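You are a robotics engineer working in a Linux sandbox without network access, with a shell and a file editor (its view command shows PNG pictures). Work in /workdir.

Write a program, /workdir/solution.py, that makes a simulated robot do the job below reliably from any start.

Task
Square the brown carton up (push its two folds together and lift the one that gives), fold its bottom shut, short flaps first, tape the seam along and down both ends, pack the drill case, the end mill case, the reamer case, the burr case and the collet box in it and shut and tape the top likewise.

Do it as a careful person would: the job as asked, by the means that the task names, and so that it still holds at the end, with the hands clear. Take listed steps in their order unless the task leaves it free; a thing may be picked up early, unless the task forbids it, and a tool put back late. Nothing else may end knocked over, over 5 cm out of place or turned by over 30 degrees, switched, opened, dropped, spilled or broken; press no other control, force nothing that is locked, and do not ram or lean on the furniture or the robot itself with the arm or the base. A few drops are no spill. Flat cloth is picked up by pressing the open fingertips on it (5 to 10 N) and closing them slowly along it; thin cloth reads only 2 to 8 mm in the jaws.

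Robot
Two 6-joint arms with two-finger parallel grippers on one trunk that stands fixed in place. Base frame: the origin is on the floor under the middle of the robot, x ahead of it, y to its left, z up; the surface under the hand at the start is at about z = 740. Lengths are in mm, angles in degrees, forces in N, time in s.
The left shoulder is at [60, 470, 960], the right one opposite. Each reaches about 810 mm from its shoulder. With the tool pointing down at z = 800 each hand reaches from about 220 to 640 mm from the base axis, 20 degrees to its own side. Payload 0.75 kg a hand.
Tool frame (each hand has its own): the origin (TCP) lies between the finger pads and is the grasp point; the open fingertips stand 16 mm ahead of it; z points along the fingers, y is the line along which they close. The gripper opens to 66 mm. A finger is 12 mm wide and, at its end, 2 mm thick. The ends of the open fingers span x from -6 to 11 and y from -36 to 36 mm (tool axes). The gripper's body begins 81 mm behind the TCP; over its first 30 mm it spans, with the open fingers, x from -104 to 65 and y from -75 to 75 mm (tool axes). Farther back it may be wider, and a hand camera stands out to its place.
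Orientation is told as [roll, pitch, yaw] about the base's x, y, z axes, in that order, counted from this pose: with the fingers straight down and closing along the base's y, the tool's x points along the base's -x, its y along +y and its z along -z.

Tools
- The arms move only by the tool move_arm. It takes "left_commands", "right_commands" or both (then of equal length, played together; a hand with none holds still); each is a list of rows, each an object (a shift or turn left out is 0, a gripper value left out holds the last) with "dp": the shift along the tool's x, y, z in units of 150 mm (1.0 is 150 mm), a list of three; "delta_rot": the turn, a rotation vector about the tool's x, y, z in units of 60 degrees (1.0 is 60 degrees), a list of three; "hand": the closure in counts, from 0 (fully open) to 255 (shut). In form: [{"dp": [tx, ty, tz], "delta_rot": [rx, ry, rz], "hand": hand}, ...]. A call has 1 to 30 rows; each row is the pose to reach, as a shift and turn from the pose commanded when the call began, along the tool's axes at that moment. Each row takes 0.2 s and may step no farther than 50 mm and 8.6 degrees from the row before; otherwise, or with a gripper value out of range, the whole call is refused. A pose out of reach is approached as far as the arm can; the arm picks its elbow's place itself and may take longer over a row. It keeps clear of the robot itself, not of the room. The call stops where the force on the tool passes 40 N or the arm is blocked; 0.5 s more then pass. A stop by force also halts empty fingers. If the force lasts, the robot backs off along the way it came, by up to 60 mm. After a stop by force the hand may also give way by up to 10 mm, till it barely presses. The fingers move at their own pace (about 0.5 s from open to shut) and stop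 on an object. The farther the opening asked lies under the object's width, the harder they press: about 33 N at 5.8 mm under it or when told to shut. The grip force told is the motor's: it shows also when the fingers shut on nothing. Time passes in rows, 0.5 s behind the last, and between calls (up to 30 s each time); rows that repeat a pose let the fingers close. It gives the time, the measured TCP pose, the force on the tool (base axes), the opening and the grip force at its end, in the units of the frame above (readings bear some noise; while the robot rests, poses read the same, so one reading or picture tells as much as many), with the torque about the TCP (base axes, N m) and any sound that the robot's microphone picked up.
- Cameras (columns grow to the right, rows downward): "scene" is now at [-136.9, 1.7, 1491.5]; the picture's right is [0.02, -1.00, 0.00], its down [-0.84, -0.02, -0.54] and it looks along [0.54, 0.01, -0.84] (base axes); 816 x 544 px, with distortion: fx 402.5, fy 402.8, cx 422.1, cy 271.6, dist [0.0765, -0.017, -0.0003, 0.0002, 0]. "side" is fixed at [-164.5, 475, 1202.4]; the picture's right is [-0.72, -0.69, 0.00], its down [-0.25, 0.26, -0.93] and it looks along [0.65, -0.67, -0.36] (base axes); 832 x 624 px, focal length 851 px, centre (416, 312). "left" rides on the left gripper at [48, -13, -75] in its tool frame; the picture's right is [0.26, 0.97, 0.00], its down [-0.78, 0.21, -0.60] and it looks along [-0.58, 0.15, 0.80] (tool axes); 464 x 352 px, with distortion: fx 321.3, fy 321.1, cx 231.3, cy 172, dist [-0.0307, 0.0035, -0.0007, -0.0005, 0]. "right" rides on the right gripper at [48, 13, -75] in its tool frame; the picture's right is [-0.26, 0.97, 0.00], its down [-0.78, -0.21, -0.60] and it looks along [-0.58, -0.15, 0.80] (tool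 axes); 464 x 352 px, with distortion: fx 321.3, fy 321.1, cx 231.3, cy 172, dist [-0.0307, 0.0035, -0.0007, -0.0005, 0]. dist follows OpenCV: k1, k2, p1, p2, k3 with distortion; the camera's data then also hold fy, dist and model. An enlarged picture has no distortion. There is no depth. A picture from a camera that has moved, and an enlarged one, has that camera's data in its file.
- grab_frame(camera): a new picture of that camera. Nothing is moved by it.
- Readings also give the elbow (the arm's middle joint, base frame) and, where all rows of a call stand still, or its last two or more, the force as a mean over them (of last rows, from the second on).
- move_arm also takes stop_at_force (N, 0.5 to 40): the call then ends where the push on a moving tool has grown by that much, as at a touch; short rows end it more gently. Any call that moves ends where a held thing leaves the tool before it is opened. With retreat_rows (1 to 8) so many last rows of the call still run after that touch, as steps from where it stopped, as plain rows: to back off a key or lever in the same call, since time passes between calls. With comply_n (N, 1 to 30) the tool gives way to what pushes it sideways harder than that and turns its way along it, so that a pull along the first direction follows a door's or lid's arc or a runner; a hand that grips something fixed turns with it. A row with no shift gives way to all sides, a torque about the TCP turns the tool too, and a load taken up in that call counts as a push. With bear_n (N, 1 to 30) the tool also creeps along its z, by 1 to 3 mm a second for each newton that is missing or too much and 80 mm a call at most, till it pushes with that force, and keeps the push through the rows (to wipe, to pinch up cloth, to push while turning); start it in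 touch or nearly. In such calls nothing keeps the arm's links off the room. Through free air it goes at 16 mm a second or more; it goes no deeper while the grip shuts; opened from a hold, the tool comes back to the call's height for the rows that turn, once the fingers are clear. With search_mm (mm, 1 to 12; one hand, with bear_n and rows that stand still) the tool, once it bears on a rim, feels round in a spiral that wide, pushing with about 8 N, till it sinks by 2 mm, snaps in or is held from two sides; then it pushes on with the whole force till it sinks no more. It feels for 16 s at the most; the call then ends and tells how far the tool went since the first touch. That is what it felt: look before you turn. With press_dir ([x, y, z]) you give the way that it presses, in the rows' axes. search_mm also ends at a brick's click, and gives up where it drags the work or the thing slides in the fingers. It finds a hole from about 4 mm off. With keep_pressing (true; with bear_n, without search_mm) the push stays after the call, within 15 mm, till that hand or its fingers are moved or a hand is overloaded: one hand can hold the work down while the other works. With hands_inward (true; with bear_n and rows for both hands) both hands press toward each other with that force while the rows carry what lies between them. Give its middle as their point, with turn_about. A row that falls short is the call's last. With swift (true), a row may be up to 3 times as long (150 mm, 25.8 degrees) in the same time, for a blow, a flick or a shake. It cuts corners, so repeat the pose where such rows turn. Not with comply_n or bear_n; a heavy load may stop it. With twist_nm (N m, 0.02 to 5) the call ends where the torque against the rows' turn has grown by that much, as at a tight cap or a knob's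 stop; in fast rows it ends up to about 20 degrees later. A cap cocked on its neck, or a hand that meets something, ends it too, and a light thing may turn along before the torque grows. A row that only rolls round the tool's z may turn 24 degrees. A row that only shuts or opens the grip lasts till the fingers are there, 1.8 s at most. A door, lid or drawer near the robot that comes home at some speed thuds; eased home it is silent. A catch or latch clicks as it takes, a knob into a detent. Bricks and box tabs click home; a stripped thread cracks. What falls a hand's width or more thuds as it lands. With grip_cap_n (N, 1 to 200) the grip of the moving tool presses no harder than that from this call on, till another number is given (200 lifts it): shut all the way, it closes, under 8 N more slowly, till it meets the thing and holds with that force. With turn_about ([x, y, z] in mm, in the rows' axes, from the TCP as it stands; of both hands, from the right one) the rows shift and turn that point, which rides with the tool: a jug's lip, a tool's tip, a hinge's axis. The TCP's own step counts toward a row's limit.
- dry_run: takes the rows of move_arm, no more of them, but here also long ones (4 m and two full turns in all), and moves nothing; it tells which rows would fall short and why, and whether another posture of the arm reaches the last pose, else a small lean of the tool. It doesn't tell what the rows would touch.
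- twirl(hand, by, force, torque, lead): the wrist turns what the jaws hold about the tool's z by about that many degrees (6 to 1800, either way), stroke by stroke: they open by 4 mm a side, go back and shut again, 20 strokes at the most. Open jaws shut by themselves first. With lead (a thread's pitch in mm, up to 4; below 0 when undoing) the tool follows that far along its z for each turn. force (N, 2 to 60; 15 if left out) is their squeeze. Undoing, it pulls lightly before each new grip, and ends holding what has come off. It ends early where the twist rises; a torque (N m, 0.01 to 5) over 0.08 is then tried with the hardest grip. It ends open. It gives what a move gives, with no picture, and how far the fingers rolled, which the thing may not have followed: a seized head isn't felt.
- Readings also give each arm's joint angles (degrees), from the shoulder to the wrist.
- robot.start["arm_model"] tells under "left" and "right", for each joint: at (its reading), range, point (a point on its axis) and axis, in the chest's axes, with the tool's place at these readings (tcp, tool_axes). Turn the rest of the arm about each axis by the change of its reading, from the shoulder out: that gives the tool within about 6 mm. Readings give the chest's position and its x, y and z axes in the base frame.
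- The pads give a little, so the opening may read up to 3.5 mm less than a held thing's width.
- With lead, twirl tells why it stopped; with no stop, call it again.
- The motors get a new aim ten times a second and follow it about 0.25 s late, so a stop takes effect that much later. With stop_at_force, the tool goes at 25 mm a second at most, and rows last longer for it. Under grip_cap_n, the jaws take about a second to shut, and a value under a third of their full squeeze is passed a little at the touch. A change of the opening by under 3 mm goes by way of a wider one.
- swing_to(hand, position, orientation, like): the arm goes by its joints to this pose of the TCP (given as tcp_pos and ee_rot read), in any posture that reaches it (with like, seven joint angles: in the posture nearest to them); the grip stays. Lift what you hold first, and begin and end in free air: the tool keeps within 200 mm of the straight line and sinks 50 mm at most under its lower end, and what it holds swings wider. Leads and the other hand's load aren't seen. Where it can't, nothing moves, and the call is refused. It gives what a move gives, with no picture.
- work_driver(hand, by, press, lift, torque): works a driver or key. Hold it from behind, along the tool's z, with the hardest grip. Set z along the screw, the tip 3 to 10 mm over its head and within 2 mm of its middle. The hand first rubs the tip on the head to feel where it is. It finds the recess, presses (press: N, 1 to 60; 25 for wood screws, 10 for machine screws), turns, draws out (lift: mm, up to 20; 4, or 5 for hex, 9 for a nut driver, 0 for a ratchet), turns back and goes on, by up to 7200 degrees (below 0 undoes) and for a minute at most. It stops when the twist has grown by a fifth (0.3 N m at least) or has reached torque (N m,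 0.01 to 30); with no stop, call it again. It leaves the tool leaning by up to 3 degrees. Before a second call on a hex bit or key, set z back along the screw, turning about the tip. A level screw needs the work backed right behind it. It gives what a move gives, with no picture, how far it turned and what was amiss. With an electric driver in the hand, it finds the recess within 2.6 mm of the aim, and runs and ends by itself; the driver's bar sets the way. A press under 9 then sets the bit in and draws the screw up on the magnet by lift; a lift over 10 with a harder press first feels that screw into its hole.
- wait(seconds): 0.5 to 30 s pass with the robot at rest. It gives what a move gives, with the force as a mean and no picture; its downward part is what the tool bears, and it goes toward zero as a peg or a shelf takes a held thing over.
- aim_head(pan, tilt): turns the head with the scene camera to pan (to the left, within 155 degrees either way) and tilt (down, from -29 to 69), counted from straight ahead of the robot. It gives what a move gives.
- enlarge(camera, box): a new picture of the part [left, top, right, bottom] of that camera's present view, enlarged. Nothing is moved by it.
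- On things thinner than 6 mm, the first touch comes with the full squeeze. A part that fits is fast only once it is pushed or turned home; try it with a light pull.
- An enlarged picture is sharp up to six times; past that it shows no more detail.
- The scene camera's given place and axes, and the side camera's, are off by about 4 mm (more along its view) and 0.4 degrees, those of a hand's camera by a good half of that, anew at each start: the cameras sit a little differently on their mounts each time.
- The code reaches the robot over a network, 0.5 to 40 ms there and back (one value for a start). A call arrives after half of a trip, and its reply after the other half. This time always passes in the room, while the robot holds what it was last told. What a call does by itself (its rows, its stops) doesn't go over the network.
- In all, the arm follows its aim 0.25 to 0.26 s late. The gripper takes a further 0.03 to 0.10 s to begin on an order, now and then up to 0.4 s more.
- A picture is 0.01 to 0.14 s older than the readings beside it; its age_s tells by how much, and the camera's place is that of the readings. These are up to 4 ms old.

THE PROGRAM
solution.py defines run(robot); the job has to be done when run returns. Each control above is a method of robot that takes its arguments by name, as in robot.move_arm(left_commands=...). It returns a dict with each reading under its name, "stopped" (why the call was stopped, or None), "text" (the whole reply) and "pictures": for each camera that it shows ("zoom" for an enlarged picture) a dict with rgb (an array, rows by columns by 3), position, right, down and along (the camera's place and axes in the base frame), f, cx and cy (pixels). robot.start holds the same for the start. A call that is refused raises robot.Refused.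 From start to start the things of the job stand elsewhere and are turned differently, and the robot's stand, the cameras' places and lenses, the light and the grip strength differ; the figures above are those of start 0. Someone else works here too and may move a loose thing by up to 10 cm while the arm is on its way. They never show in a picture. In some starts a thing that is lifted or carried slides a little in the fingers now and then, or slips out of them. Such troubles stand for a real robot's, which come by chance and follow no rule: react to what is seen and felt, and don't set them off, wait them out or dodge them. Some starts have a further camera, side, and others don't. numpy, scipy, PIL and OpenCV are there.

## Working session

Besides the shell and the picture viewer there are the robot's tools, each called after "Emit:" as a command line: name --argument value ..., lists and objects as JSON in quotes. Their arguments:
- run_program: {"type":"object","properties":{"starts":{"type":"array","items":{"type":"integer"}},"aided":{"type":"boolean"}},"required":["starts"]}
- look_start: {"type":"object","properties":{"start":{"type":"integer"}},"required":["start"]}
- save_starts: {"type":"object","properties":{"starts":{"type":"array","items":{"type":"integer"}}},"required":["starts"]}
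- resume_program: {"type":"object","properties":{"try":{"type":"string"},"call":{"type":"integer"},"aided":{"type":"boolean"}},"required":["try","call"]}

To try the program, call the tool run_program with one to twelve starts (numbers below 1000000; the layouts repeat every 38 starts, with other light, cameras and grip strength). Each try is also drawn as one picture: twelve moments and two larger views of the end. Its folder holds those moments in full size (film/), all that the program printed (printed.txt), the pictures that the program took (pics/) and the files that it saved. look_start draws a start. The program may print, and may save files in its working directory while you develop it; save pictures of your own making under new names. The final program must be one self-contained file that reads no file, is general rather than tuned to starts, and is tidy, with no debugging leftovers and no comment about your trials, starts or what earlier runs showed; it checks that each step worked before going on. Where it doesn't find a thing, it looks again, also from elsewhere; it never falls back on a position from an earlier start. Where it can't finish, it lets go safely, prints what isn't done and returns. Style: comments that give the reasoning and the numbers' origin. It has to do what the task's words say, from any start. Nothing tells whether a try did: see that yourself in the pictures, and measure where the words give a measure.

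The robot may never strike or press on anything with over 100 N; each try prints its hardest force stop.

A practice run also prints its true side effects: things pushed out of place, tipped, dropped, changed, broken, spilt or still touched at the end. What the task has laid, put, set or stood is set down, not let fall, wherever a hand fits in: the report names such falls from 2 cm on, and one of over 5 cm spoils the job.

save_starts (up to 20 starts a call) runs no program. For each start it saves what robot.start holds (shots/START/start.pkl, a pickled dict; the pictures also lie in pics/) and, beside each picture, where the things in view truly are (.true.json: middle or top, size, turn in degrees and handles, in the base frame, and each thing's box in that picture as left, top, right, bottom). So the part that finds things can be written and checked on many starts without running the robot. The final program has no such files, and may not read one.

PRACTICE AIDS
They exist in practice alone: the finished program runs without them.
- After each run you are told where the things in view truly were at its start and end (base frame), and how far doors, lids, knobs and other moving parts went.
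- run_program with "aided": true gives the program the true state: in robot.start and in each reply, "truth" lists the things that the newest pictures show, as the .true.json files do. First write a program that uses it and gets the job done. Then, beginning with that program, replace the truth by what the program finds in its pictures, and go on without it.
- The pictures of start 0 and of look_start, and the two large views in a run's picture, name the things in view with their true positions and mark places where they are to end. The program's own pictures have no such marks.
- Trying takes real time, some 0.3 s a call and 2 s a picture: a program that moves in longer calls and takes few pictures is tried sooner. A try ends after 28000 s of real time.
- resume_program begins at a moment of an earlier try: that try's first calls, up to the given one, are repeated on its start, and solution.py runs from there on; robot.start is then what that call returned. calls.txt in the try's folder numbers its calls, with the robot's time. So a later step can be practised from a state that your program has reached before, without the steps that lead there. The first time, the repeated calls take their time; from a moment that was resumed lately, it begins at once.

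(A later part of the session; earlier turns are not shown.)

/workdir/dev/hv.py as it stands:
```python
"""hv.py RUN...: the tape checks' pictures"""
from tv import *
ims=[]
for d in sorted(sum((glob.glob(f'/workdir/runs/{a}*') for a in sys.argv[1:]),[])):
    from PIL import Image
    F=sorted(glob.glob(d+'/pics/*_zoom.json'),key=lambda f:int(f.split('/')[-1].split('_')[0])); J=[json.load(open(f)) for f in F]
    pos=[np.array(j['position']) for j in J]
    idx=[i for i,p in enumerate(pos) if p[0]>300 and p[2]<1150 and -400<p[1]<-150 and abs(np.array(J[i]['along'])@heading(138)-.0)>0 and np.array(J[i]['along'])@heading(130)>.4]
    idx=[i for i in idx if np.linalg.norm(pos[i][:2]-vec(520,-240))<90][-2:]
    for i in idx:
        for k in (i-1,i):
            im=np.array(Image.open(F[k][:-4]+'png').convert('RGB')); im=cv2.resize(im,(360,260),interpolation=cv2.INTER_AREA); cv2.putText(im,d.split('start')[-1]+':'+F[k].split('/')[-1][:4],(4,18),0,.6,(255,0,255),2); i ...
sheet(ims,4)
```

```bash
cd /workdir/dev; cmp sol.py ../solution.py && cmp ../solution.py ../runs/129_start236/solution.py && echo same; grep -nE "^import|^from|open\(|pickle|truth" ../solution.py; grep -n "print(" ../solution.py
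sed -i 's/<90\]/<130]/' hv.py
python3 hv.py 129_start254 129_start217 129_start218 129_start219 129_start221 129_start222; cp ../view/s.png ../view/f1.png
python3 hv.py 129_start223 129_start224 129_start230 129_start234 129_start236; cp ../view/s.png ../view/f2.png
```

```text
same
12:from collections import namedtuple
13:from copy import copy
14:from functools import partial
15:from itertools import cycle
17:import cv2
18:import numpy as np
19:from scipy.optimize import least_squares, minimize
20:from scipy.spatial.transform import Rotation
1479:def footprint(name, place, beside=0):
1646:        self.cases[name], outline = place, footprint(name, place)
1658:        return self.room[name][self.table.cells(footprint(name, place))].min() - 12
1661:        return min(clearance(footprint(name, place, self.FINGER), self.obstacles(name)),
1662:                   clearance(footprint(name, place), self.others(name, self.FINGER)))
1749:        size, outline, options = CASES[name][1], footprint(name, self.cases[name]), []
1762:                            footprint(name, place), self.obstacles(name))
2534:                print(f'Trying to {words}: {trouble}.')
2540:                    print(f'Withdrawing: {trouble}.')
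2559:    print('Not done: ' + '; '.join(step[0] for step in steps) + '.' if steps else 'The carton is packed and sealed.')
```

View /workdir/view/f1.png

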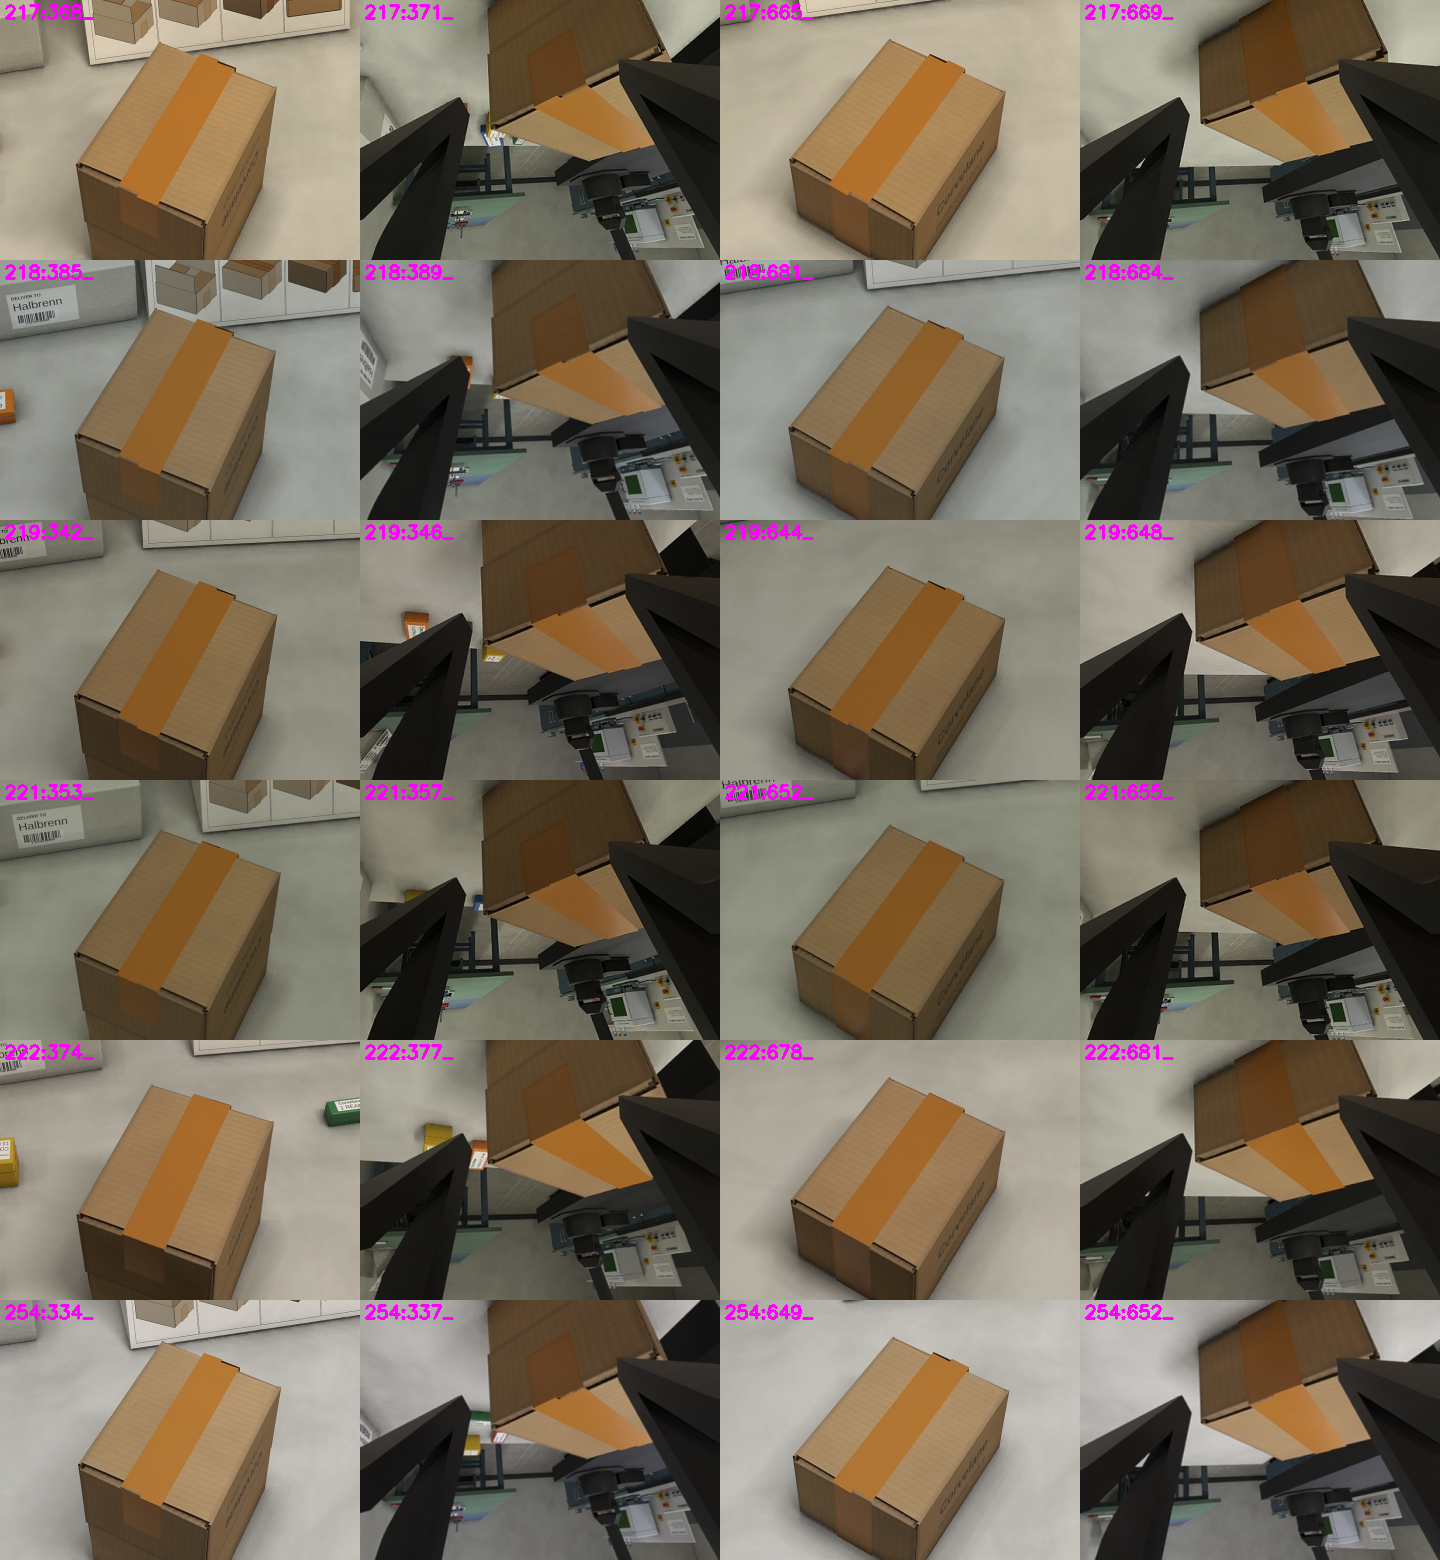

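View /workdir/view/f2.png

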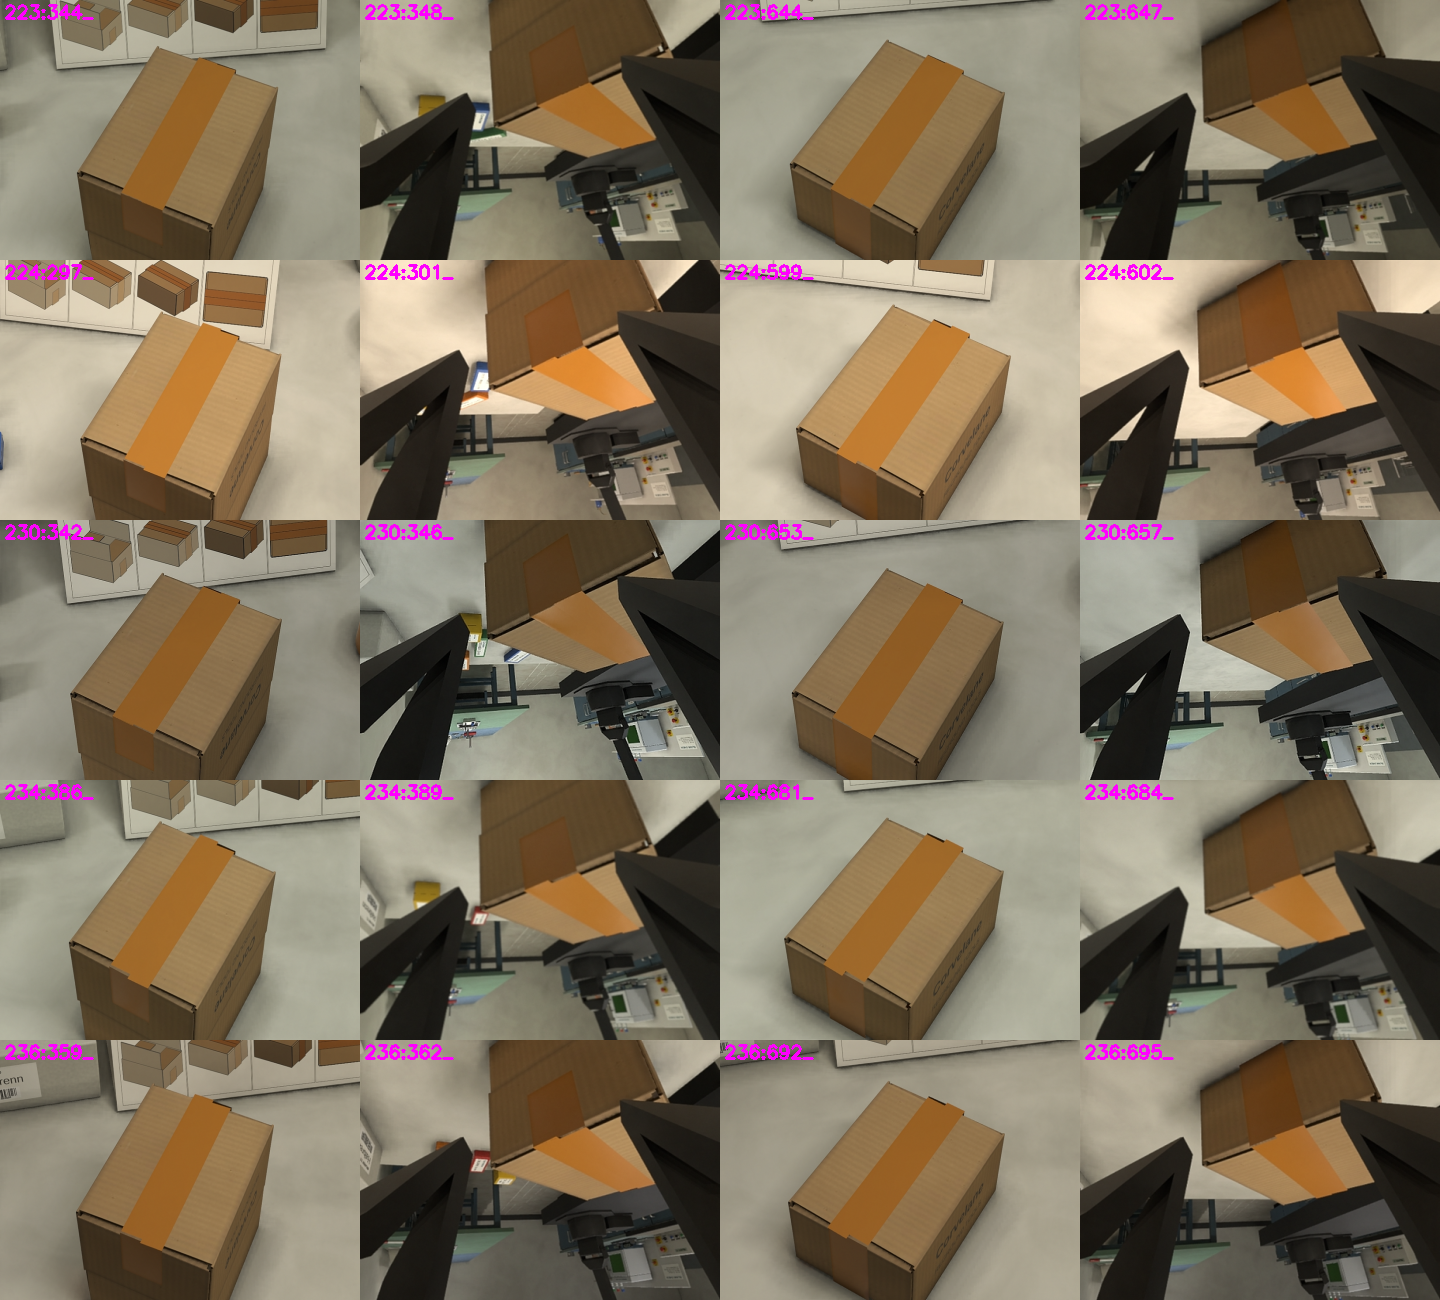

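View /workdir/runs/129_start232/film.png

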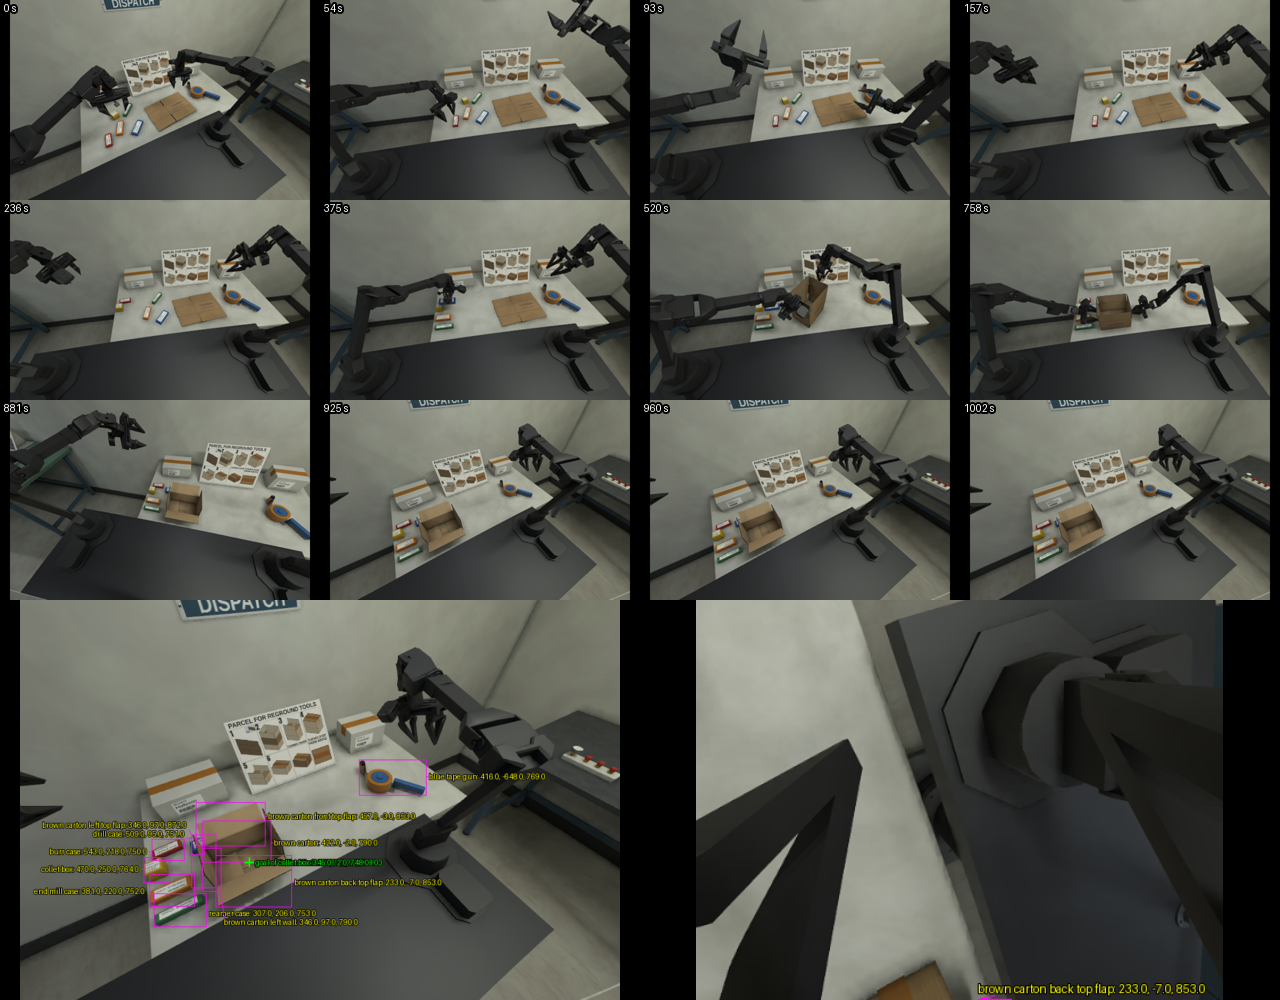

